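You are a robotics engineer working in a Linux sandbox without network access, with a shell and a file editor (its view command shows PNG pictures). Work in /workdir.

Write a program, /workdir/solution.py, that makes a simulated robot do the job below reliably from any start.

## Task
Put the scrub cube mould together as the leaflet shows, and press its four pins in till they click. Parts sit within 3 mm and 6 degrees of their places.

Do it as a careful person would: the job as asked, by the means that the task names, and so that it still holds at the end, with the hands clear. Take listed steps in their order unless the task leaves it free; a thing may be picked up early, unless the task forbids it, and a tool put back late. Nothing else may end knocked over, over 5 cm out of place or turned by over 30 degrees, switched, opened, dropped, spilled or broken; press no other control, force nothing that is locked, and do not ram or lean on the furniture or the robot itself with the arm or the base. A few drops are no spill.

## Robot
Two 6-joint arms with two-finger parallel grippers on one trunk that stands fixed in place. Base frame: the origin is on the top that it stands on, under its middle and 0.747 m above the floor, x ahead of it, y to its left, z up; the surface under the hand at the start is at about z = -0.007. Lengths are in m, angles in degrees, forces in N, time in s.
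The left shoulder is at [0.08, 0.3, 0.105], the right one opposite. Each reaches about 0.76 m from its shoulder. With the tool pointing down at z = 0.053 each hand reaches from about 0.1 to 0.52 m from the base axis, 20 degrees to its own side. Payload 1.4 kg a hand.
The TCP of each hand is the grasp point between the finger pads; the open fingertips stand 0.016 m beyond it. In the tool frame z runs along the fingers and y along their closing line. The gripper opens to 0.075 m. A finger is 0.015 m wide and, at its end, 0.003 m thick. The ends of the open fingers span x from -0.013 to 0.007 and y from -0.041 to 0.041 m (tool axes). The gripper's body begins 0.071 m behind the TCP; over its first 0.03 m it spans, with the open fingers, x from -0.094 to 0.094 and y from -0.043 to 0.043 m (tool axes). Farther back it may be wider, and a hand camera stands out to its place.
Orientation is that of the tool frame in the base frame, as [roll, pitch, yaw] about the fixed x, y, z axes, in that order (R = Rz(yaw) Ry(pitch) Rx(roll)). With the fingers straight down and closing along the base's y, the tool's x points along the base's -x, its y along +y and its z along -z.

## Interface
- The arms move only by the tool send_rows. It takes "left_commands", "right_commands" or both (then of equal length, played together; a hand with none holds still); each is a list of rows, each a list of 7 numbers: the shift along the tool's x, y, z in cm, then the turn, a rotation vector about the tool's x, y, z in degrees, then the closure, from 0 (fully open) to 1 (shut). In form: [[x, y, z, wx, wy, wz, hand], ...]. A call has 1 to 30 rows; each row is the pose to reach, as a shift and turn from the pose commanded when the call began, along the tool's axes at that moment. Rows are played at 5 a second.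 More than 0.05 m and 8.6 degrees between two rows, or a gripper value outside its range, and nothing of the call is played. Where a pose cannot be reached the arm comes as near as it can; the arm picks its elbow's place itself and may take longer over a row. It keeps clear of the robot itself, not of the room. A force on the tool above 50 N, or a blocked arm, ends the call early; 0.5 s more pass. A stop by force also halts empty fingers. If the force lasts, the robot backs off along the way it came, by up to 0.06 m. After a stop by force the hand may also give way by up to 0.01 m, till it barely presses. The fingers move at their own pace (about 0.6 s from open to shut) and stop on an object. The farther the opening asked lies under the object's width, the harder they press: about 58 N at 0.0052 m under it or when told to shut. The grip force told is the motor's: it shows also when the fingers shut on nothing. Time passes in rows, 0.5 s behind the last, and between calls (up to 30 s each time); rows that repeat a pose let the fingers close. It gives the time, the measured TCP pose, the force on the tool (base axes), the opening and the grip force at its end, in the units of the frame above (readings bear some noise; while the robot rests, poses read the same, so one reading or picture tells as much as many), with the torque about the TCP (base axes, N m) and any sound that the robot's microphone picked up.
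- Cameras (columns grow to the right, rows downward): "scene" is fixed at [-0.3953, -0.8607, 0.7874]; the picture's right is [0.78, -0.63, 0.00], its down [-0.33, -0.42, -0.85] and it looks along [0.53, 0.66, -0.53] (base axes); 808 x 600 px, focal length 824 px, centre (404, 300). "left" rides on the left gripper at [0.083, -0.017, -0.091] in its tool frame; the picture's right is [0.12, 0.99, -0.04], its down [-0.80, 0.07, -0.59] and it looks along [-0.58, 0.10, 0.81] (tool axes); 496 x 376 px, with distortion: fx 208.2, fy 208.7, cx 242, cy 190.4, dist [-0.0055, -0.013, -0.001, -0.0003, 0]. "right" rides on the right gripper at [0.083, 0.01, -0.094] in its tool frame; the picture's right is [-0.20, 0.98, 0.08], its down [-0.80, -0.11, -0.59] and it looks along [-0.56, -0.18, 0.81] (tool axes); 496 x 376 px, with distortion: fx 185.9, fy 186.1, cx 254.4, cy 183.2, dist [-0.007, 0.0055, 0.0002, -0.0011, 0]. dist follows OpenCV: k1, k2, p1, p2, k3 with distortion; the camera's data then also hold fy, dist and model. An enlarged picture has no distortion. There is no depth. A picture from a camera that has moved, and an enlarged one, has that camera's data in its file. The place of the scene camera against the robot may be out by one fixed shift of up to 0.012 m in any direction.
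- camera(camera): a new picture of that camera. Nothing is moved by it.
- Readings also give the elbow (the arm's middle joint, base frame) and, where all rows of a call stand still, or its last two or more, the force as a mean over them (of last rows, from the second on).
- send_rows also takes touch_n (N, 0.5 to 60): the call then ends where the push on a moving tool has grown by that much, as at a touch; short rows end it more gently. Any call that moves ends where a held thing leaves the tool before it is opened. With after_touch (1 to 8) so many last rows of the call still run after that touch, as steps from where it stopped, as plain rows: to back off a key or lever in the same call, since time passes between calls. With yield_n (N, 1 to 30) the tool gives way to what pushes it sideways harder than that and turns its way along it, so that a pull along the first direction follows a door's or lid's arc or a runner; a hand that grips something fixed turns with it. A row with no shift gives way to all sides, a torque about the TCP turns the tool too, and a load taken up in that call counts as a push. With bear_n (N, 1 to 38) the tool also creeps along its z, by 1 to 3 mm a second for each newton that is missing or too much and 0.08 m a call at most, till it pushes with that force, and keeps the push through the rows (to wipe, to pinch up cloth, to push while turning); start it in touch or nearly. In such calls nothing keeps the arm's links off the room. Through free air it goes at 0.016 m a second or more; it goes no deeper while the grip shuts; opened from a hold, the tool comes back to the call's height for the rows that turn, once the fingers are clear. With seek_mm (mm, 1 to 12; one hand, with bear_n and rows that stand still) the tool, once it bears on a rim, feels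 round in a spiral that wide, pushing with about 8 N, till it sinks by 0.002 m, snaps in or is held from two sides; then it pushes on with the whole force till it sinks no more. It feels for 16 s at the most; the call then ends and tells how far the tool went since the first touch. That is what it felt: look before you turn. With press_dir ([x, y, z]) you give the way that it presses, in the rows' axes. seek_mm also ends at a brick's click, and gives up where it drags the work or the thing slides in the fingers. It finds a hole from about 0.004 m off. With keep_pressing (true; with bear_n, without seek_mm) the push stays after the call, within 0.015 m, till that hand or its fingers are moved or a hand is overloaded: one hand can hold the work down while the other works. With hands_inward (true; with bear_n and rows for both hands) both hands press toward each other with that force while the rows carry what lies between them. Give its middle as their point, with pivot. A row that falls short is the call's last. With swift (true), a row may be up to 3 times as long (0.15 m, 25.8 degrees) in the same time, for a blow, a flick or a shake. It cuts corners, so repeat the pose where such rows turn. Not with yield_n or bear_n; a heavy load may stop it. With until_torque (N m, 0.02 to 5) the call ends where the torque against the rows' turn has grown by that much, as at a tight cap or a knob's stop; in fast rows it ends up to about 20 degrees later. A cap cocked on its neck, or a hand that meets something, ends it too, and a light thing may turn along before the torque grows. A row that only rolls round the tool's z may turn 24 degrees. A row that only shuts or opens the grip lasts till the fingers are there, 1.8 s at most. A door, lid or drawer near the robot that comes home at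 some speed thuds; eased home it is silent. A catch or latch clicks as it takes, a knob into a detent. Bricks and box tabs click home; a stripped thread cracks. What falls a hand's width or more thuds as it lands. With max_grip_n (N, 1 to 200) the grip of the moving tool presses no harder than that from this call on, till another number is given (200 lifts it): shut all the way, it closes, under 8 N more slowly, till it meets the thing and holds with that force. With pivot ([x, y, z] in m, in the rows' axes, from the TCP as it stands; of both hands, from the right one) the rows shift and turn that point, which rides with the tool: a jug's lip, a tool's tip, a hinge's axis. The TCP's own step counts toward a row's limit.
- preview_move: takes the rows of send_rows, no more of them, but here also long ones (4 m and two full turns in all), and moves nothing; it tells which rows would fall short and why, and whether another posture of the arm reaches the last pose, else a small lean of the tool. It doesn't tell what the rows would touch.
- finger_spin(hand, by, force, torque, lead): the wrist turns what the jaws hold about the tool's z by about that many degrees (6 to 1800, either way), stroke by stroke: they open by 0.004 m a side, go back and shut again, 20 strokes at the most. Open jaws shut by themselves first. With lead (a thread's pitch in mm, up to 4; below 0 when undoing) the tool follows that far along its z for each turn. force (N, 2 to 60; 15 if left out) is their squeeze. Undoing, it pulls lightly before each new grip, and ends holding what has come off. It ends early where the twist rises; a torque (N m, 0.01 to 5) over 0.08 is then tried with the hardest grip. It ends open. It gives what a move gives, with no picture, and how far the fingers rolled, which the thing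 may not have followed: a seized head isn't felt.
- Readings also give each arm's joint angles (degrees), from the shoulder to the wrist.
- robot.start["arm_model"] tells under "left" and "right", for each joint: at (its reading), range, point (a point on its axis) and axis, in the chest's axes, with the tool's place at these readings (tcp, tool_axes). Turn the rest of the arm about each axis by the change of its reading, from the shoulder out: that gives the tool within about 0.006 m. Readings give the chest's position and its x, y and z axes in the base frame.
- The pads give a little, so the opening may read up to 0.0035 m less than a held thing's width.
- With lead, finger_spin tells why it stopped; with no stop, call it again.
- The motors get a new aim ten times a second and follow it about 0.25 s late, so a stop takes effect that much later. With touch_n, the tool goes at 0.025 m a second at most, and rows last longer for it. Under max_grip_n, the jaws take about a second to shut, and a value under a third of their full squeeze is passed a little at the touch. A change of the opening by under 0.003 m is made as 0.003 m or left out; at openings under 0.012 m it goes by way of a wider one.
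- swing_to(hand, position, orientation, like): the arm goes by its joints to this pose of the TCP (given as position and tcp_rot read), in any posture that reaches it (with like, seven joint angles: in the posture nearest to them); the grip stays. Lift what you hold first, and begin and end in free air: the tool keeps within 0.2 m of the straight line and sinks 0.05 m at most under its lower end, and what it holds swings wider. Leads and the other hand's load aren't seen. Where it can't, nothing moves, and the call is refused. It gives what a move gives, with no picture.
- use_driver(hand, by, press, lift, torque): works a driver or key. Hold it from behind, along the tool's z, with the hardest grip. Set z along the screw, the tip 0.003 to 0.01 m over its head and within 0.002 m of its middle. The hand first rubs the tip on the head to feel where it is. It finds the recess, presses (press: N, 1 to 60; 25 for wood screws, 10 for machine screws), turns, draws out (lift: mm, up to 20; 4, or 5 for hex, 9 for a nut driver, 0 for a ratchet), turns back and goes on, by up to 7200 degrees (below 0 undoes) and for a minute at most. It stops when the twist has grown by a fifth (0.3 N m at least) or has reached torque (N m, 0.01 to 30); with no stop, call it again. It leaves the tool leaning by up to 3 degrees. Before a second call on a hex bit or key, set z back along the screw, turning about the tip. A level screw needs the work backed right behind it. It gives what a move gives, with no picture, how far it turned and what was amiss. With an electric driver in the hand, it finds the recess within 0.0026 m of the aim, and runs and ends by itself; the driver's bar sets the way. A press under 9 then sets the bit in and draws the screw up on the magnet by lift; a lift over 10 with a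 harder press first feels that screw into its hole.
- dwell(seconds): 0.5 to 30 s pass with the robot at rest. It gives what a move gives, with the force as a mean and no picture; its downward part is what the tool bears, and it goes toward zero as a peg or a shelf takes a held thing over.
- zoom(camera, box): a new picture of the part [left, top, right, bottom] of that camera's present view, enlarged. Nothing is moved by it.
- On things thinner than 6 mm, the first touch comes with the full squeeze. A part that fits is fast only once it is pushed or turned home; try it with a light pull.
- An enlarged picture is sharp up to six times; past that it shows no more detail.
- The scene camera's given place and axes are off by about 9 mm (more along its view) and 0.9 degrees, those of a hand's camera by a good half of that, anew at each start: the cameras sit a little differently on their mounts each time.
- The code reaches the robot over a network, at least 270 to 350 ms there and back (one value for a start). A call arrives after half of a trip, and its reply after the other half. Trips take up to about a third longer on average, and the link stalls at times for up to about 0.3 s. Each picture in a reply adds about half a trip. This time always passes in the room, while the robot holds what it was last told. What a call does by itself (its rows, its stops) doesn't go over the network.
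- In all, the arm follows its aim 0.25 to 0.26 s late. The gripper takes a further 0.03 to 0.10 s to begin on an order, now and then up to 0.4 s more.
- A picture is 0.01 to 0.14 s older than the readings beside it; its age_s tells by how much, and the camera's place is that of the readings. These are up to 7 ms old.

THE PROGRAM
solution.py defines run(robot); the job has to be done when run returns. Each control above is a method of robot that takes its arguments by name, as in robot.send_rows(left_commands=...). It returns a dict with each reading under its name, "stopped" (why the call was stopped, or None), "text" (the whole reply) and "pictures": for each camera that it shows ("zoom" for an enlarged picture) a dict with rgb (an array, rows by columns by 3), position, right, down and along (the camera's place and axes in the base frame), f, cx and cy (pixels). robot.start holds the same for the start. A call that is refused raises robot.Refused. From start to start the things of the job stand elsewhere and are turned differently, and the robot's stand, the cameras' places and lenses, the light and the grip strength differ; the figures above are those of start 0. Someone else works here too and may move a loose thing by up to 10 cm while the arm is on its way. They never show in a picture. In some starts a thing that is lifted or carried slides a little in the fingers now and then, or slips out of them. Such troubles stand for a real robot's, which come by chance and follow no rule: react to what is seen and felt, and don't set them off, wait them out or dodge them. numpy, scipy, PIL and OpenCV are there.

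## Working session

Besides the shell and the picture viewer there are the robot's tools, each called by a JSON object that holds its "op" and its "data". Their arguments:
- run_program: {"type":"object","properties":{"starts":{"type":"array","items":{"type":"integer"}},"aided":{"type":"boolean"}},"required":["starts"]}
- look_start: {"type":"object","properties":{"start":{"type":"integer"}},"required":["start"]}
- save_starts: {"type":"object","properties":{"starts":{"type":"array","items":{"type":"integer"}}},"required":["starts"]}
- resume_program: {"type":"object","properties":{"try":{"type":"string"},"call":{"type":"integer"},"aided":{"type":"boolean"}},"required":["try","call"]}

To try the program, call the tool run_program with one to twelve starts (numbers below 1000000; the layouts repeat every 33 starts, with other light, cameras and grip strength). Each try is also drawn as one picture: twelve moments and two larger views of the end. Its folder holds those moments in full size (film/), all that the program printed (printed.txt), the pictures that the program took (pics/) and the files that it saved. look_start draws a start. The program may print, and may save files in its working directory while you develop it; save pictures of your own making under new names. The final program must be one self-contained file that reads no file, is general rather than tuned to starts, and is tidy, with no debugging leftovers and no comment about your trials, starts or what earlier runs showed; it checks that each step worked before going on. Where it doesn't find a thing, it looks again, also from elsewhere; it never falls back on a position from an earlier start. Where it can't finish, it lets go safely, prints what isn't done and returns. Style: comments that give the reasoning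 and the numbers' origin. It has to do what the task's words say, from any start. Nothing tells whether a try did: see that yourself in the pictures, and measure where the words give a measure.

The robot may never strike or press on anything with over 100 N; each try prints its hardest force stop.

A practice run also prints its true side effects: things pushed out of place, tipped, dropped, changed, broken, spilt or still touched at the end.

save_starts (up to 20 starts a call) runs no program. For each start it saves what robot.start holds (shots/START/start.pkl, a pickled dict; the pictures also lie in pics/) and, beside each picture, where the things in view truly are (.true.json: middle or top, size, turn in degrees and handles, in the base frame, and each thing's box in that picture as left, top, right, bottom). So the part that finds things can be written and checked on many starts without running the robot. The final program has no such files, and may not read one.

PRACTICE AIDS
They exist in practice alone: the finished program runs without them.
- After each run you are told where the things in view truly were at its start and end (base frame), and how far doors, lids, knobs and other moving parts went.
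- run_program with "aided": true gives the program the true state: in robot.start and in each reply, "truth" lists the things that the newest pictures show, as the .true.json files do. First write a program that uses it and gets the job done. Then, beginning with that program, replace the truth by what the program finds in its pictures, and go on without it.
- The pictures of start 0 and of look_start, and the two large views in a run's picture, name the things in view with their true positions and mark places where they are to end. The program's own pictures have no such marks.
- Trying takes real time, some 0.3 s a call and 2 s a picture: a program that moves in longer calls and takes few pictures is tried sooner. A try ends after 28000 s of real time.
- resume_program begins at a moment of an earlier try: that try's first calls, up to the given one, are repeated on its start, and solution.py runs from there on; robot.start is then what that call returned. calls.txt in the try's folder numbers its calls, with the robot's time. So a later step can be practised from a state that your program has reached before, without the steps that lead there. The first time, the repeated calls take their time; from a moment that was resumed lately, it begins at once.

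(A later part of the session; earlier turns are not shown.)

```bash
cd /workdir && wc -l src/*.py && cat src/a_kin.py src/b_shapes.py
```

```text
    92 src/a_kin.py
   180 src/b_shapes.py
   222 src/c_vision.py
   232 src/d_arm.py
   119 src/e_room.py
   237 src/f_find.py
   277 src/g_bench.py
   109 src/h_plan.py
   279 src/i_hands.py
   302 src/j_job.py
    47 src/z_log.py
  2096 total
"""Put the scrub cube mould together and press its four pins home.

The fits are closer than the arms' readings are true, so the hand cameras do the measuring. Edge models of the
parts are fitted to the pictures: first the base's, from several sides, which tells how each arm errs; then each
part's before it is gripped; then the held part's and the mould's in one picture, to steer the one into the other.
Lengths are in m and angles in radians unless MM or DEG stands beside them. Poses are 4 x 4 matrices.
"""
import contextlib
import copy
import itertools
import math
from typing import NamedTuple

import cv2
import numpy as np
from numpy.linalg import inv
from scipy.optimize import least_squares
from scipy.spatial.transform import Rotation

MM, DEG = 0.001, math.pi / 180
X, Y, Z = 0, 1, 2


class Setback(Exception):
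    """A step has not worked; it may on another attempt."""


# ---------------------------------------------------------------- poses

def norm(v):
    return np.linalg.norm(v, axis=-1)


def unit(v):
    return np.asarray(v, float) / np.expand_dims(norm(v) + 1e-12, -1)


def frame(axes=np.eye(3), origin=(0, 0, 0)):
    pose = np.zeros(np.broadcast_shapes(np.shape(axes)[:-2], np.shape(origin)[:-1]) + (4, 4))
    pose[..., :3, :3], pose[..., :3, 3], pose[..., 3, 3] = axes, origin, 1
    return pose


def shift(x=0.0, y=0.0, z=0.0):
    return frame(origin=np.stack(np.broadcast_arrays(x, y, z), -1))


def turn(axis, angle):
    pose = frame(origin=np.zeros(np.shape(angle) + (3,)))
    i, j = (axis + 1) % 3, (axis + 2) % 3
    pose[..., i, i] = pose[..., j, j] = np.cos(angle)
    pose[..., j, i], pose[..., i, j] = np.sin(angle), -np.sin(angle)
    return pose


def motion(x):
    """The pose given by a shift and a rotation vector; twist is the reverse."""
    return frame(cv2.Rodrigues(np.array(x[3:6], float))[0], x[:3])


def twist(pose):
    return np.concatenate([pose[..., :3, 3], Rotation.from_matrix(pose[..., :3, :3]).as_rotvec()], -1)


def nudged(pose, x):
    """The pose shifted along the room's axes and turned about them, round its own origin; gap is the reverse."""
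    return frame(motion(x)[:3, :3] @ pose[:3, :3], pose[:3, 3] + x[:3])


def gap(pose, goal):
    return twist(frame(goal[:3, :3] @ pose[:3, :3].T, goal[:3, 3] - pose[:3, 3]))


def straight(pose, goal, length, angle):
    """Poses on the straight way to the goal, no farther apart than this."""
    way = gap(pose, goal)
    count = math.ceil(max(norm(way[:3]) / length, norm(way[3:]) / angle) + 1e-6)
    return np.array([nudged(pose, way * k / count) for k in range(1, count + 1)])


def apply(pose, points):
    moved = np.asarray(points, float) @ np.swapaxes(pose[..., :3, :3], -1, -2)
    return moved + (pose[:3, 3] if pose.ndim == 2 else pose[..., None, :3, 3])


def grid(*values):
    """Every combination of the values, one array for each argument."""
    return np.array(list(itertools.product(*values)), float).T


def yaw_of(pose):
    return math.atan2(pose[Y, X], pose[X, X])


# ---------------------------------------------------------------- the kit

# Sizes in mm of a kit of scale 1, measured on enlarged pictures; a kit's own scale is found at run time.
# Base: origin in the middle of its top, x along the grooves. Plate: origin in the middle of its foot, x along it.
BASE_HALF = (108.4, 105.4)
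BASE_HEIGHT = 18.0
GROOVE_DEPTH = 10.0
CHAMFER = 1.1
GROOVES = [(-63.3, 10.7), (-20.1, 4.7), (20.1, 4.7), (63.3, 10.7)]  # middle, width
GROOVE_HALF_LENGTH = 99.0
HOLE = (83.4, 88.4)
HOLE_RADIUS = 4.4
NOTCH_DEPTH = 18.3
LEAD_IN = (1.6, 4.0)
UP_NOTCHES = [(-83.4, 11.4), (-40.2, 5.4), (0.0, 5.4), (40.2, 5.4), (83.4, 11.4)]
DOWN_NOTCHES = [(-63.3, 11.2), (-20.1, 5.2), (20.1, 5.2), (63.3, 11.2)]
EAR = (101.4, 10.0, 10.0)  # outer end, half width, height
# Pin: origin in the middle of its head, z toward the head's top. Profiles are given as (radius, z).
HEAD_RADIUS, HEAD_HALF, SHAFT_RADIUS, PIN_TIP = 9.03, 15.6, 4.0, -35.6
PIN_HEAD = [(7.7, -HEAD_HALF), (HEAD_RADIUS, -13.8), (HEAD_RADIUS, 12.4), (7.1, HEAD_HALF)]
PIN_SHAFT = [(2.5, PIN_TIP), (SHAFT_RADIUS, -32.6), (SHAFT_RADIUS, -HEAD_HALF)]
PIN_PROUD = 10.0  # how far above its place a pin rests before it is pressed
TRAY = (116.5, 118.5, 5.0, 10.0)  # half length, half width, heights of the floor and the rim
TRAY_SLOTS = (-40.0, 3.0, 46.0, 89.0)
RACK = (-88.0, 96.0, 11.0, 29.0)  # middle, half length, half width, top
RACK_HOLES = (-75.0, -25.0, 25.0, 75.0)
# In the leaflet's order: colour, half length, thickness, height, whether the notches open upward, whether it has ears.
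PLATES = {"side wall": ("purple", 98.4, 10.0, 46.2, True, False), "long divider": ("green", 98.4, 4.0, 46.2, True, False),
          "end wall": ("blue", 75.3, 10.0, 36.2, False, True), "cross divider": ("yellow", 75.3, 4.0, 36.2, False, False)}


class Shape:
    """Points along a part's edges, each with the two faces that meet there; boxes that fill it; hulls that hold it."""

    def __init__(self, name, colour, scale):
        self.name, self.colour, self.unit = name, colour, scale * MM
        self.rows, self.boxes, self.hulls = [], [], []

    def edge(self, a, b, n1, n2, convex=True, spacing=2.5):
        a, b, n1, n2 = (np.array(v, float) for v in (a, b, n1, n2))
        n1, n2, along = unit(n1), unit(n2), unit(b - a)
        sign = -1.0 if convex else 1.0
        into1, into2 = sign * unit(n2 - n1 * (n1 @ n2)), sign * unit(n1 - n2 * (n1 @ n2))
        count = max(1, round(norm(b - a) / spacing))
        for k in range(count):
            self.rows.append([(a + (b - a) * (k + 0.5) / count) * self.unit, along, n1, n2, into1, into2])

    def prism(self, outline, half):
        """A plate with this anticlockwise x-z outline, from y = -half to half."""
        outline = np.array(outline, float)
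        steps = np.roll(outline, -1, 0) - outline
        normals = [(dz, 0, -dx) for dx, dz in steps]
        for i, (x, z) in enumerate(outline):
            x2, z2 = outline[i] + steps[i]
            for side in (-1, 1):
                self.edge((x, side * half, z), (x2, side * half, z2), normals[i], (0, side, 0))
            convex = steps[i - 1][0] * steps[i][1] > steps[i - 1][1] * steps[i][0]
            self.edge((x, 0.7 - half, z), (x, half - 0.7, z), normals[i - 1], normals[i], convex, 1.0)

    def mouth(self, corners, top, spacing=2.5):
        """A chamfered opening in a top face; corners run anticlockwise round its bore."""
        for a, b in zip(corners, np.roll(corners, -1, 0)):
            inward = unit([a[1] - b[1], b[0] - a[0], 0])
            slope = inward + (0, 0, 1)
            self.edge((*a, top - CHAMFER), (*b, top - CHAMFER), slope, inward, True, spacing)
            self.edge((*a, top) - CHAMFER * inward, (*b, top) - CHAMFER * inward, (0, 0, 1), slope, True, spacing)

    def hole(self, x, y, top):
        turn = np.linspace(0, 2 * np.pi, 20, endpoint=False)
        self.mouth(np.c_[x + HOLE_RADIUS * np.cos(turn), y + HOLE_RADIUS * np.sin(turn)], top)

    def finish(self):
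        self.points, self.along, self.n1, self.n2, self.into1, self.into2 = np.reshape(self.rows, (-1, 6, 3)).swapaxes(0, 1)
        self.boxes, self.hulls = (np.reshape(boxes, (-1, 2, 3)) * self.unit for boxes in (self.boxes, self.hulls))
        return self


def base_shape(scale):
    shape = Shape("base", "white", scale)
    a, b = BASE_HALF
    for side in (-1, 1):
        shape.edge((-a, side * b, 0), (a, side * b, 0), (0, 0, 1), (0, side, 0))
        shape.edge((side * a, -b, 0), (side * a, b, 0), (0, 0, 1), (side, 0, 0))
        for other in (-1, 1):
            shape.hole(side * HOLE[0], other * HOLE[1], 0)
    for y, width in GROOVES:
        shape.mouth(np.array([(-1, -1), (1, -1), (1, 1), (-1, 1)]) * (GROOVE_HALF_LENGTH, width / 2) + (0, y), 0, 3.5)
    shape.boxes.append([(-a, -b, -BASE_HEIGHT), (a, b, -CHAMFER)])
    shape.hulls.append([(-a, -b, -BASE_HEIGHT), (a, b, 0)])
    return shape.finish()


def plate_shape(name, scale):
    colour, half_length, thickness, height, notches_up, ears = PLATES[name]
    shape = Shape(name, colour, scale)
    half = thickness / 2
    outline, left = [(-half_length, 0)], -half_length
    boxes = [(-half_length, half_length, NOTCH_DEPTH, height)]
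    for x, width in UP_NOTCHES if notches_up else DOWN_NOTCHES:
        a, b = x - width / 2, x + width / 2
        outline += [(a - LEAD_IN[0], 0), (a, LEAD_IN[1]), (a, NOTCH_DEPTH), (b, NOTCH_DEPTH), (b, LEAD_IN[1]), (b + LEAD_IN[0], 0)]
        boxes += [(left, a, LEAD_IN[1], NOTCH_DEPTH + 1), (left + LEAD_IN[0], a - LEAD_IN[0], 0, NOTCH_DEPTH)]
        left = b
    boxes += [(left, half_length, LEAD_IN[1], NOTCH_DEPTH + 1), (left + LEAD_IN[0], half_length, 0, NOTCH_DEPTH)]
    outline += [(half_length, 0), (half_length, height), (-half_length, height)]
    if notches_up:
        outline = [(x, height - z) for x, z in outline[::-1]]
        boxes = [(a, b, height - top, height - foot) for a, b, foot, top in boxes]
    shape.prism(outline, half)
    shape.boxes = [[(a, -half, foot), (b, half, top)] for a, b, foot, top in boxes]
    shape.hulls.append([(-half_length, -half, 0), (half_length, half, height)])
    if ears:
        for a, b in ((-EAR[0], -half_length), (half_length, EAR[0])):
            shape.prism([(a, 0), (b, 0), (b, EAR[2]), (a, EAR[2])], EAR[1])
            shape.hole(math.copysign(HOLE[1], a), 0, EAR[2])
            shape.boxes.append([(a, -EAR[1], 0), (b, EAR[1], EAR[2] - CHAMFER)])
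            shape.hulls.append([(a, -EAR[1], 0), (b, EAR[1], EAR[2])])
    shape.half_length, shape.thickness, shape.height = np.array([half_length, thickness, height]) * shape.unit
    return shape.finish()


def pin_shape(scale):
    shape = Shape("pin", "red", scale)
    for profile in (PIN_HEAD, PIN_SHAFT):
        rim = [(r, 0, z) for r, z in profile]
        normals = [(0, 0, -1), *[(dz, 0, -dr) for dr, dz in np.diff(profile, axis=0)], (0, 0, 1)]
        for angle in np.arange(0, 360, 10) * DEG:
            here, following = (apply(turn(Z, angle + step * DEG), rim) for step in (0, 10))
            before, after = (apply(turn(Z, angle + step * DEG), normals) for step in (-5, 5))
            for i in range(len(rim) - (profile is PIN_SHAFT)):
                shape.edge(here[i], following[i], after[i], after[i + 1], spacing=0.7)
            for i in range(1, len(rim)):
                shape.edge(here[i - 1], here[i], before[i], after[i], spacing=0.7)
    shape.boxes += [[(-x, -y, -14), (x, y, 12.4)] for x, y in ((6.2, 6.2), (8, 3.5), (3.5, 8))]
    shape.hulls += [[(-r, -r, foot), (r, r, HEAD_HALF)] for r, foot in ((8.5, -HEAD_HALF), (SHAFT_RADIUS, PIN_TIP))]
    shape.thickness = 2 * HEAD_RADIUS * shape.unit
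    return shape.finish()


def tray_shape(scale):
    """The tray of the long plates, with its rim, their holders and the pins' rack; x runs along the plates."""
    shape = Shape("tray", None, scale)
    a, b, floor, rim = TRAY
    shape.hulls = [[(-a, -b, 0), (a, b, floor)], [(-RACK[1], RACK[0] - RACK[2], 0), (RACK[1], RACK[0] + RACK[2], RACK[3])],
                   [(-a, -b, 0), (a, 4 - b, rim)], [(-a, b - 4, 0), (a, b, rim)],
                   [(-a, -b, 0), (4 - a, b, rim)], [(a - 4, -b, 0), (a, b, rim)]]
    shape.hulls += [[(x - 7, y - 8, 0), (x + 7, y + 8, 18)] for x in (-42, 42) for y in TRAY_SLOTS]
    shape.boxes = shape.hulls[1:2]
    return shape.finish()


def fingertips_shape(width):
    """The ends of the two fingers as their own camera sees them, in the tool's frame."""
    shape = Shape("fingertips", "black", 1.0)
    for side in (-1, 1):
        y = side * width / 2 / MM
        shape.edge((7, y + side * 3.2, 14.5), (7, y + side * 6.8, -6), (1, 0, 0), (0, side, 0.15), spacing=1.5)
        shape.edge((7, y + side, 16), (7, y + side * 2, 16), (1, 0, 0), (0, 0, 1), spacing=0.2)
        shape.edge((5, y, 15.5), (-3, y, 15.5), (0, -side, 0), (0, 0, 1), spacing=1.0)
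        shape.edge((-6.3, y, 13), (-21.7, y, -6), (0, -side, 0), (-1, 0, 1), spacing=1.7)
    return shape.finish()


def hand_shape():
    """Boxes round a hand and its wrist, in the tool's frame, with 10 mm to spare for the arms' disagreement."""
    shape = Shape("hand", None, 1.0)
    shape.boxes = shape.hulls = [[(-35, -40, -12), (17, 40, 26)], [(-65, -48, -35), (17, 48, -12)],
                                 [(-102, -60, -130), (21, 60, -35)], [(-10, -55, -300), (116, 55, -60)]]
    return shape.finish()


class Part(NamedTuple):
    shape: Shape
    pose: np.ndarray


def hulls_of(parts):
    return [(part.pose, low, high) for part in parts for low, high in part.shape.hulls]
```

```bash
cd /workdir && cat src/d_arm.py src/e_room.py
```

```text
# ---------------------------------------------------------------- the arms

# From arm_model, with the upper arm upright, the forearm level and the tool down: for each joint the step from the
# joint before, its axis, and its reading in that posture. The seven readings include one of a joint that isn't there.
JOINTS = [0, 1, 3, 4, 5, 6]
SHOULDER_REACH, UPPER_ARM, FOREARM, WRIST_DROP = 0.02, 0.264, (0.245, 0.060), 0.074
LINKS = [(shift(), Z), (shift(x=SHOULDER_REACH), Y), (shift(z=UPPER_ARM), Y), (shift(FOREARM[0], 0, FOREARM[1]), Y),
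         (shift(z=-WRIST_DROP), X), (shift(), Z)]
UPRIGHT = np.array([0, 0, 90, 90, 90, 0]) * DEG
WRIST_TO_TOOL = shift(-0.044, 0, -0.1663) @ turn(Y, math.pi)
FULL_OPENING = 0.075
FINGERTIP = 0.016
TIPS = (0, 0, FINGERTIP)
# The links' weights (link, centre, kg) are estimates; how far each joint sags beyond its reading for each N m of
# their torque was fitted to hand-camera pictures of the base.
WEIGHTS = [(1, (0, 0, 0.132), 1.2), (2, (0.122, 0, 0.03), 0.9), (3, (0.04, 0, -0.074), 0.45), (4, (0, 0, -0.035), 0.35),
           (5, (0, 0, -0.086), 0.6)]
SAG = np.array([0, 0.08, 0.08, 0.38, 0.8, 0]) * DEG
STIFFNESS = np.array([80, 80, 80, 10, 10, 10])  # N m for each radian that a joint lags its command, measured by pressing


class Arm:
    """One arm. Poses given to it and told by it are true ones, as far as its calibration knows."""

    def __init__(self, robot, hand):
        self.robot, self.hand = robot, hand
        start, side = robot.start, 1 if hand == "left" else -1
        model = start["arm_model"][hand]
        self.senses = np.array([-side, 1, 1, 1, side, side])
        self.limits = np.array(model["range"])[JOINTS] * DEG
        self.shoulder = shift(model["point"][0][X], model["point"][0][Y], start["chest position"][Z])
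        self.joint_errors, self.mount_error, self.foot_error = np.zeros(6), np.eye(4), np.eye(4)
        self.calibrated, self.gains = False, np.ones(3)
        self.opening, self.held, self.hold = FULL_OPENING, None, None  # hold: the held part's pose in the tool
        self.command, self.heard_click = None, False
        self.failures = []  # the tool's poses at which work on the present part has failed
        self.read(start)
        self.lens = self.full_view = Picture(start["pictures"][hand])
        self.told_mount = inv(self.reading) @ self.lens.pose

    def links(self, joints):
        """The frames of the six links and of the tool."""
        angles, frames = (joints - UPRIGHT) * self.senses, [self.shoulder]
        for i, (step, axis) in enumerate(LINKS):
            frames.append(frames[-1] @ step @ turn(axis, angles[..., i]))
        return frames[1:] + [frames[-1] @ WRIST_TO_TOOL]

    def pose_at(self, joints):
        return self.links(joints)[-1]

    def joints_for(self, pose):
        """The one posture, elbow up, that the joints' ranges may allow; NaN where the arm is too short."""
        wrist = inv(self.shoulder) @ pose @ inv(WRIST_TO_TOOL)
        heading = np.arctan2(wrist[..., Y, 3], wrist[..., X, 3])
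        w = turn(Z, -heading) @ wrist
        pitch, roll = np.arctan2(w[..., 0, 2], w[..., 2, 2]), -np.arcsin(np.clip(w[..., 1, 2], -1, 1))
        spin = np.arctan2(w[..., 1, 0], w[..., 1, 1])
        out, up = w[..., X, 3] - SHOULDER_REACH + WRIST_DROP * np.sin(pitch), w[..., Z, 3] + WRIST_DROP * np.cos(pitch)
        span = np.hypot(out, up)
        cosine = (UPPER_ARM ** 2 + span ** 2 - norm(FOREARM) ** 2) / (2 * UPPER_ARM * span)
        upper = np.arctan2(out, up) - np.where(np.abs(cosine) < 1, np.arccos(np.clip(cosine, -1, 1)), np.nan)
        fore = math.atan2(FOREARM[1], FOREARM[0]) - np.arctan2(up - UPPER_ARM * np.cos(upper), out - UPPER_ARM * np.sin(upper))
        return np.stack([heading, upper, fore - upper, pitch - fore, roll, spin], -1) * self.senses + UPRIGHT

    def slack(self, joints):
        """How far a true posture is from the nearest end of a joint's range."""
        read = joints - self.joint_errors
        return np.nan_to_num(np.minimum(read - self.limits[:, 0], self.limits[:, 1] - read).min(-1), nan=-1.0)

    def torques(self, joints, loads):
        """The torques about the joints from forces on the links, each given as (link, point in it, force)."""
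        links, torques = self.links(joints), np.zeros(6)
        origins = np.array([link[:3, 3] for link in links[:6]])
        axes = np.array([link[:3, axis] for link, (_, axis) in zip(links, LINKS)]) * self.senses[:, None]
        for link, point, force in loads:
            torques += (np.cross(apply(links[link], point) - origins, force) * axes).sum(1) * (np.arange(6) <= link)
        return torques

    def sag(self, joints):
        return SAG * self.torques(joints, [(link, centre, (0, 0, -9.81 * mass)) for link, centre, mass in WEIGHTS])

    @property
    def joints(self):
        read = self.joints_for(self.reading)
        return read + self.joint_errors + self.sag(read)

    @property
    def pose(self):
        return self.pose_at(self.joints)

    @property
    def mount(self):
        return self.told_mount @ self.mount_error

    def reading_for(self, joints):
        read = joints - self.joint_errors
        return self.pose_at(read - self.sag(read))

    def read(self, reply):
        axes = Rotation.from_euler("xyz", reply[self.hand + "_tcp_rot"], degrees=True).as_matrix()
        self.reading = self.foot_error @ frame(axes, reply[self.hand + "_position"])
        self.width, self.force = reply[self.hand + "_gripper_width"], np.array(reply[self.hand + "_force"])
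        self.heard_click |= any(word in str(reply.get("heard")) for word in ("click", "snap"))
        self.reply = reply

    def anchor(self):
        """Rows count from the commanded pose, which isn't told, at the start or after a stop; this sets it."""
        self.command, told = self.reading, inv(self.foot_error) @ self.reading
        angles = Rotation.from_matrix(told[:3, :3]).as_euler("xyz", degrees=True)
        self.read(self.robot.swing_to(hand=self.hand, position=told[:3, 3].tolist(), orientation=angles.tolist()))

    def restand(self, change):
        """Take it that the whole arm stands this much elsewhere on the table."""
        self.foot_error, self.shoulder, self.reading, self.command = (
            change @ pose for pose in (self.foot_error, self.shoulder, self.reading, self.command))

    def play(self, commands, **options):
        """Send these commanded poses as rows."""
        if self.command is None:
            self.anchor()
        # A way that begins where the tool is may begin more than a row's length from where it was told to be.
        commands = [*straight(self.command, commands[0], 0.04, 8 * DEG), *commands[1:]]
        # Twenty rows turn by less than half a turn, so their rotation vectors don't wrap round.
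        for first in range(0, len(commands), 20):
            part = np.array(commands[first:first + 20])
            steps = twist(inv(self.command) @ part)
            rows = np.c_[steps[:, :3] * 100, steps[:, 3:] / DEG, np.full(len(part), 1 - self.opening / FULL_OPENING)]
            self.read(self.robot.send_rows(**{self.hand + "_commands": rows.tolist()}, **options))
            self.command = part[-1]
            if self.reply["stopped"] or "out of reach" in self.reply["text"]:
                dbg("STOP", self.reply["stopped"], [l for l in self.reply["text"].split("\n") if not l.startswith(("left_", "right_", "chest", "time"))])
                self.command = None
                raise Setback(f"the {self.hand} arm was stopped: {self.reply['stopped'] or 'out of reach'}")

    def steps(self, start, end, length=0.03, angle=7 * DEG):
        """Postures on the joints' straight way, with the tool moving no farther than this between them."""
        poses = self.pose_at(np.linspace(start, end, 11))
        moves = twist(inv(poses[:-1]) @ poses[1:])
        count = math.ceil(10 * max(norm(moves[:, :3]).max() / length, norm(moves[:, 3:]).max() / angle) + 1e-6)
        return np.linspace(start, end, count + 1)[1:]

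    def follow(self, postures):
        way = np.concatenate([self.steps(a, b) for a, b in zip([self.joints] + postures, postures)])
        self.play([self.reading_for(joints) for joints in (*way, way[-1], way[-1])])
        # After a long turn the wrist may still be on its way.
        for _ in range(3):
            if norm(gap(self.reading, self.command)[3:]) > 1.7 * DEG:
                self.play([self.command] * 2)

    def slide(self, goal, step=0.01):
        """Go straight to a nearby pose."""
        postures = self.joints_for(straight(self.pose, goal, step, 5 * DEG))
        if self.slack(postures).min() < 0:
            raise Setback(f"the {self.hand} arm doesn't reach")
        self.play([self.reading_for(joints) for joints in postures])

    def nudge(self, goal):
        """Make up for the millimetres by which friction keeps the tool from its command."""
        # Correcting it all, or the least tilt, would only make the sticking joints hunt.
        way = gap(self.pose, goal)
        way[3:5] *= np.abs(way[3:5]) > 0.6 * DEG
        self.play([nudged(self.command, 0.8 * way)])

    def sink(self, goal, beyond, up=(0, 0, 1)):
        """Lower the command slowly to this far under the goal's height, keeping the side steps that nudges have added."""
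        depth = self.command[Z, 3] - self.reading[Z, 3] + self.pose[Z, 3] - goal[Z, 3] + beyond
        self.play(straight(self.command, shift(*np.multiply(up, -depth / up[Z])) @ self.command, 0.003, DEG))

    def push(self, command, forces, point=TIPS):
        """Command the soft joints so far beyond this pose that this point of the tool presses down with each force in turn."""
        joints = self.joints_for(command)
        lead = self.torques(joints, [(6, point, (0, 0, -1))]) / STIFFNESS
        self.play(self.pose_at(np.clip(joints + np.outer(forces, lead), *(self.limits + (DEG, -DEG)).T)))

    def relax(self):
        """Stop pressing on anything."""
        self.play(straight(self.command, self.reading, 0.012, 4 * DEG))

    def tips_under(self, force):
        """Where the fingertips are while they press down with this force, under which the joints give unread."""
        return apply(self.pose_at(self.joints + SAG * self.torques(self.joints, [(6, TIPS, (0, 0, force))])), TIPS)

    def set_opening(self, opening, **options):
        if self.command is None:
            self.anchor()
        self.opening = opening
        self.play([self.command] * 3, **options)

    def would_see(self, joints, points):
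        """Which of the points the camera shows well in each posture."""
        in_camera = apply(inv(self.pose_at(joints) @ self.mount), points)
        return self.full_view.shows(self.full_view.pixels(in_camera), 12) & (norm(in_camera) < SIGHT)

    def look(self, around=None):
        """A picture without distortion; enlarged to show little more than these points, if any are given."""
        size = self.lens.size
        low, high = np.zeros(2), size
        if around is not None:
            uv = self.lens.pixels(apply(inv(self.pose @ self.mount), around))
            part = size * np.clip(((np.ptp(uv, axis=0) + 30) / size).max(), 1 / 5, 1)
            low = np.clip((uv.min(0) + uv.max(0) - part) / 2, 0, size - part)
            high = low + part
        reply = self.robot.zoom(camera=self.hand, box=[int(v) for v in (*low, *high)])
        picture = Picture(reply["pictures"]["zoom"], self.gains)
        self.reading = self.foot_error @ picture.pose @ inv(self.told_mount)
        picture.pose = self.pose @ self.mount
        for piece in gripper_pieces(self.width):
            if around is not None and self.held is not None:
                # Of what lies between the fingers, only their fronts hide anything.
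                picture.hide(apply(inv(self.mount), piece[piece[:, X] > 0]), 0.5 * MM)
            else:
                picture.hide(apply(inv(self.mount), piece), 1.5 * MM if self.calibrated else 6 * MM)
        if around is None:
            self.full_view = picture
        keep("pic", pose=picture.pose, gains=self.gains, mount=self.mount, width=self.width, hand=self.hand, hidden=np.packbits(picture.hidden))
        return picture


def finger_section(z):
    """A finger at this z of the tool, measured on pictures (mm): its front, its back and its thickness."""
    return 7.0, np.interp(z, (-63, -52, -10, 16), (-88, -88, -27, -4)), np.interp(z, (-63, -53, -11, 16), (24, 24, 7.7, 3))


def gripper_pieces(width):
    """The corners of convex pieces that make up what the hand's camera sees of its gripper."""
    pieces = [grid((-92, 11), (-50, 50), (-88, -58)).T * MM]
    for side, ends in itertools.product((-1, 1), ((16, -11), (-11, -53, -63))):
        pieces.append(np.array([(x, side * (width / 2 / MM + y), z) for z in ends for x in finger_section(z)[:2]
                                for y in (0, finger_section(z)[2] + 1)]) * MM)
    return pieces


# ---------------------------------------------------------------- keeping clear

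FAR = 0.03  # clearances beyond this aren't told apart
SLACK = 2 * DEG  # kept from the joints' ends, for corrections
# Spheres round the arm's links (link, x, y, z, radius), from pictures of the robot and from where preview_move has
# the hand meet the arm. The first five make up the upper arm.
LINK_SPHERES = [(1, 0, 0, 0, 0.045), *[(1, 0, 0, z, 0.033) for z in (0.05, 0.1, 0.15, 0.2)], (2, 0.17, 0, 0.06, 0.04),
                (3, 0, 0, 0, 0.048), (3, 0.068, 0, -0.074, 0.042), (4, 0, 0, 0, 0.04), (5, 0, 0, -0.055, 0.036)]
FOOT = ((-0.04, -0.11, -0.2), (0.04, 0.11, -0.04))  # an arm's foot, about its shoulder
# What stands in the same place at every start, as (pose, low corner, high corner): the post between the arms, and
# a leaning wall in front of the leaflet and the other things at the back of the table.
FIXTURES = [(shift(), (-0.3, -0.055, -0.1), (0.055, 0.055, 1.0)),
            (shift(x=0.47) @ turn(Y, 25 * DEG), (0, -1, -0.1), (0.5, 1, 0.6))]


def gripper_spheres(arm, width):
    """Spheres (x, y, z, radius) that fill the fingers, the gripper's body and the camera, in the tool's frame."""
    spheres = [(x, y, -77, 17) for x in (-78, -54, -30, -6) for y in (-28, 0, 28)]
    for side, z in itertools.product((-1, 1), (15, 12, 9, 6, 3, 0, -4, -8, -13, -19, -27, -37, -50)):
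        front, back, thickness = finger_section(z)
        r = thickness / 2
        spheres += [(x, side * (width / 2 / MM + r), z, r)
                    for x in np.linspace(back + r, front - r, 1 + math.ceil((front - back - 2 * r) / max(4.5, 2.5 * r)))]
    camera = arm.mount[:3, 3] / MM
    spheres += [(*(camera - 8 * arm.mount[:3, Z]), 23), (50, camera[Y] / 2, -112, 18), (15, 0, -112, 18)]
    spheres = np.array(spheres) * MM
    # The fingertips are steered to their place; the rest is the less sure the farther it lies, by the tool's tilt of 2 degrees.
    spheres[:, 3] += 0.04 * norm(spheres[:, :3] - TIPS)
    return spheres


def arm_spheres(arm, joints, width, load=np.zeros((0, 4))):
    """Centres (posture, sphere, xyz) and radii of the spheres round the arm and its load, the arm's own first."""
    links, at_tool = arm.links(joints), np.r_[gripper_spheres(arm, width), load]
    centres = [apply(links[sphere[0]], [sphere[1:4]]) for sphere in LINK_SPHERES] + [apply(links[-1], at_tool[:, :3])]
    return np.concatenate(centres, 1), np.r_[[sphere[4] for sphere in LINK_SPHERES], at_tool[:, 3]]


def room_round(centres, radii, boxes):
    """For each row of spheres, its least distance to the boxes."""
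    distances = np.full(centres.shape[:-1], FAR)
    radii = np.broadcast_to(radii, distances.shape)
    bottoms = centres[..., Z] - radii - FAR
    for pose, low, high in boxes:
        near = bottoms < apply(pose, grid(*zip(low, high)).T)[:, Z].max()
        local = apply(inv(pose), centres[near])
        beyond = np.maximum(low - local, local - high)
        signed = norm(np.maximum(beyond, 0)) + np.minimum(beyond.max(1), 0)
        distances[near] = np.minimum(distances[near], signed - radii[near])
    return distances.min(-1, initial=FAR)


def room_for_hand(arm, poses, width, boxes):
    spheres = gripper_spheres(arm, width)
    return room_round(apply(poses, spheres[:, :3]), spheres[:, 3], boxes)


def clearance(arm, joints, width, boxes, load=np.zeros((0, 4))):
    """For each posture, the least distance of the arm, from its forearm on, and its load to the boxes and the upper arm."""
    rooms = []
    # The robot refuses a posture in which the arm would meet itself by its readings, whatever the truth.
    for posture, margin in ((joints - arm.joint_errors, 3 * MM), (joints, 0)):
        centres, radii = arm_spheres(arm, posture, width, load)
        rooms += [(norm(centres[:, 5:] - centres[:, k, None]) - radii[5:]).min(1) - radii[k] - margin for k in range(5)]
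    return np.min([*rooms, room_round(centres[:, 5:], radii[5:], boxes)], 0)


def load_of(arm):
    return np.zeros((0, 4)) if arm.held is None else np.pad(apply(arm.hold, arm.held.points[::4]), ((0, 0), (0, 1)))


def route(arm, goal, boxes):
    """The corners of a clear way to the goal posture: the straight one, else the shortest of many detours."""
    if arm.slack(goal) < 0:
        raise Setback(f"the {arm.hand} arm doesn't reach")
    start, load = arm.joints, load_of(arm)
    ends = clearance(arm, np.array([start, goal]), arm.width, boxes, load)
    random = np.random.default_rng(0)
    ways = [[goal]]
    for size in np.linspace(4, 45, 400) * DEG:
        aside = size * random.normal(size=6) * (0.5, 1, 1, 1, 0.5, 0.5)
        first, last = np.sort(random.uniform(-0.3, 1.3, 2)).clip(0, 1)
        corners = [start + share * (goal - start) + aside for share in (first, last)]
        ways.append([*np.clip(corners, *(arm.limits + (SLACK, -SLACK)).T + arm.joint_errors), goal])
    for wanted, growth in ((0.02, 0.2), (0.008, 0.05)):
        for way in ways:
            postures = np.concatenate([arm.steps(a, b, 0.008, 3 * DEG) for a, b in zip([start] + way, way)])
            gone = 0.008 * growth * np.arange(len(postures))
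            needed = np.minimum(wanted, np.minimum(ends[0] + gone, ends[1] + gone[::-1]) - 2 * MM)
            if all(np.all(clearance(arm, postures[part], arm.width, boxes, load) > needed[part])
                   for part in (slice(0, None, 5), slice(None))):
                return way
    raise Setback(f"no clear way for the {arm.hand} arm")


def pointing_down(heading, lean=0.0, roll=0.0):
    """The tool's axes with its camera's side toward the heading; a lean swings the fingertips to that side."""
    return turn(Z, heading) @ turn(X, math.pi + roll) @ turn(Y, lean)


def viewpoints(arm, target, distances, boxes):
    """Clear postures that show the target, and the sight line from each."""
    heading, lean, roll, distance = grid(np.arange(0, 360, 15) * DEG, np.arange(-20, 51, 14) * DEG,
                                         np.arange(-28, 29, 14) * DEG, distances)
    postures, sights = np.zeros((0, 6)), np.zeros((0, 3))
    # In the tool's frame: beyond the fingertips is best; near the arm's own foot, beside or between them must do.
    for k, sight in enumerate(unit([(-0.27, 0, 1), (-0.47, 0, 1), (-0.5, 0.5, 1), (-0.5, -0.5, 1), (-1.0, 0, 1)])):
        if k >= 2 and len(postures) >= 20:
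            break
        poses = shift(*target) @ pointing_down(heading, lean, roll) @ frame(origin=-arm.mount[:3, 3] - np.outer(distance, sight))
        joints, lines = arm.joints_for(poses), poses[:, :3, :3] @ sight
        good = np.flatnonzero((arm.slack(joints) > 2 * SLACK) & (lines[:, Z] < -0.7))
        good = good[clearance(arm, joints[good], arm.width, boxes, load_of(arm)) > 0.02]
        postures, sights = np.r_[postures, joints[good]], np.r_[sights, lines[good]]
    if not len(postures):
        raise Setback(f"the {arm.hand} camera can't be brought to look there")
    return postures, sights
```

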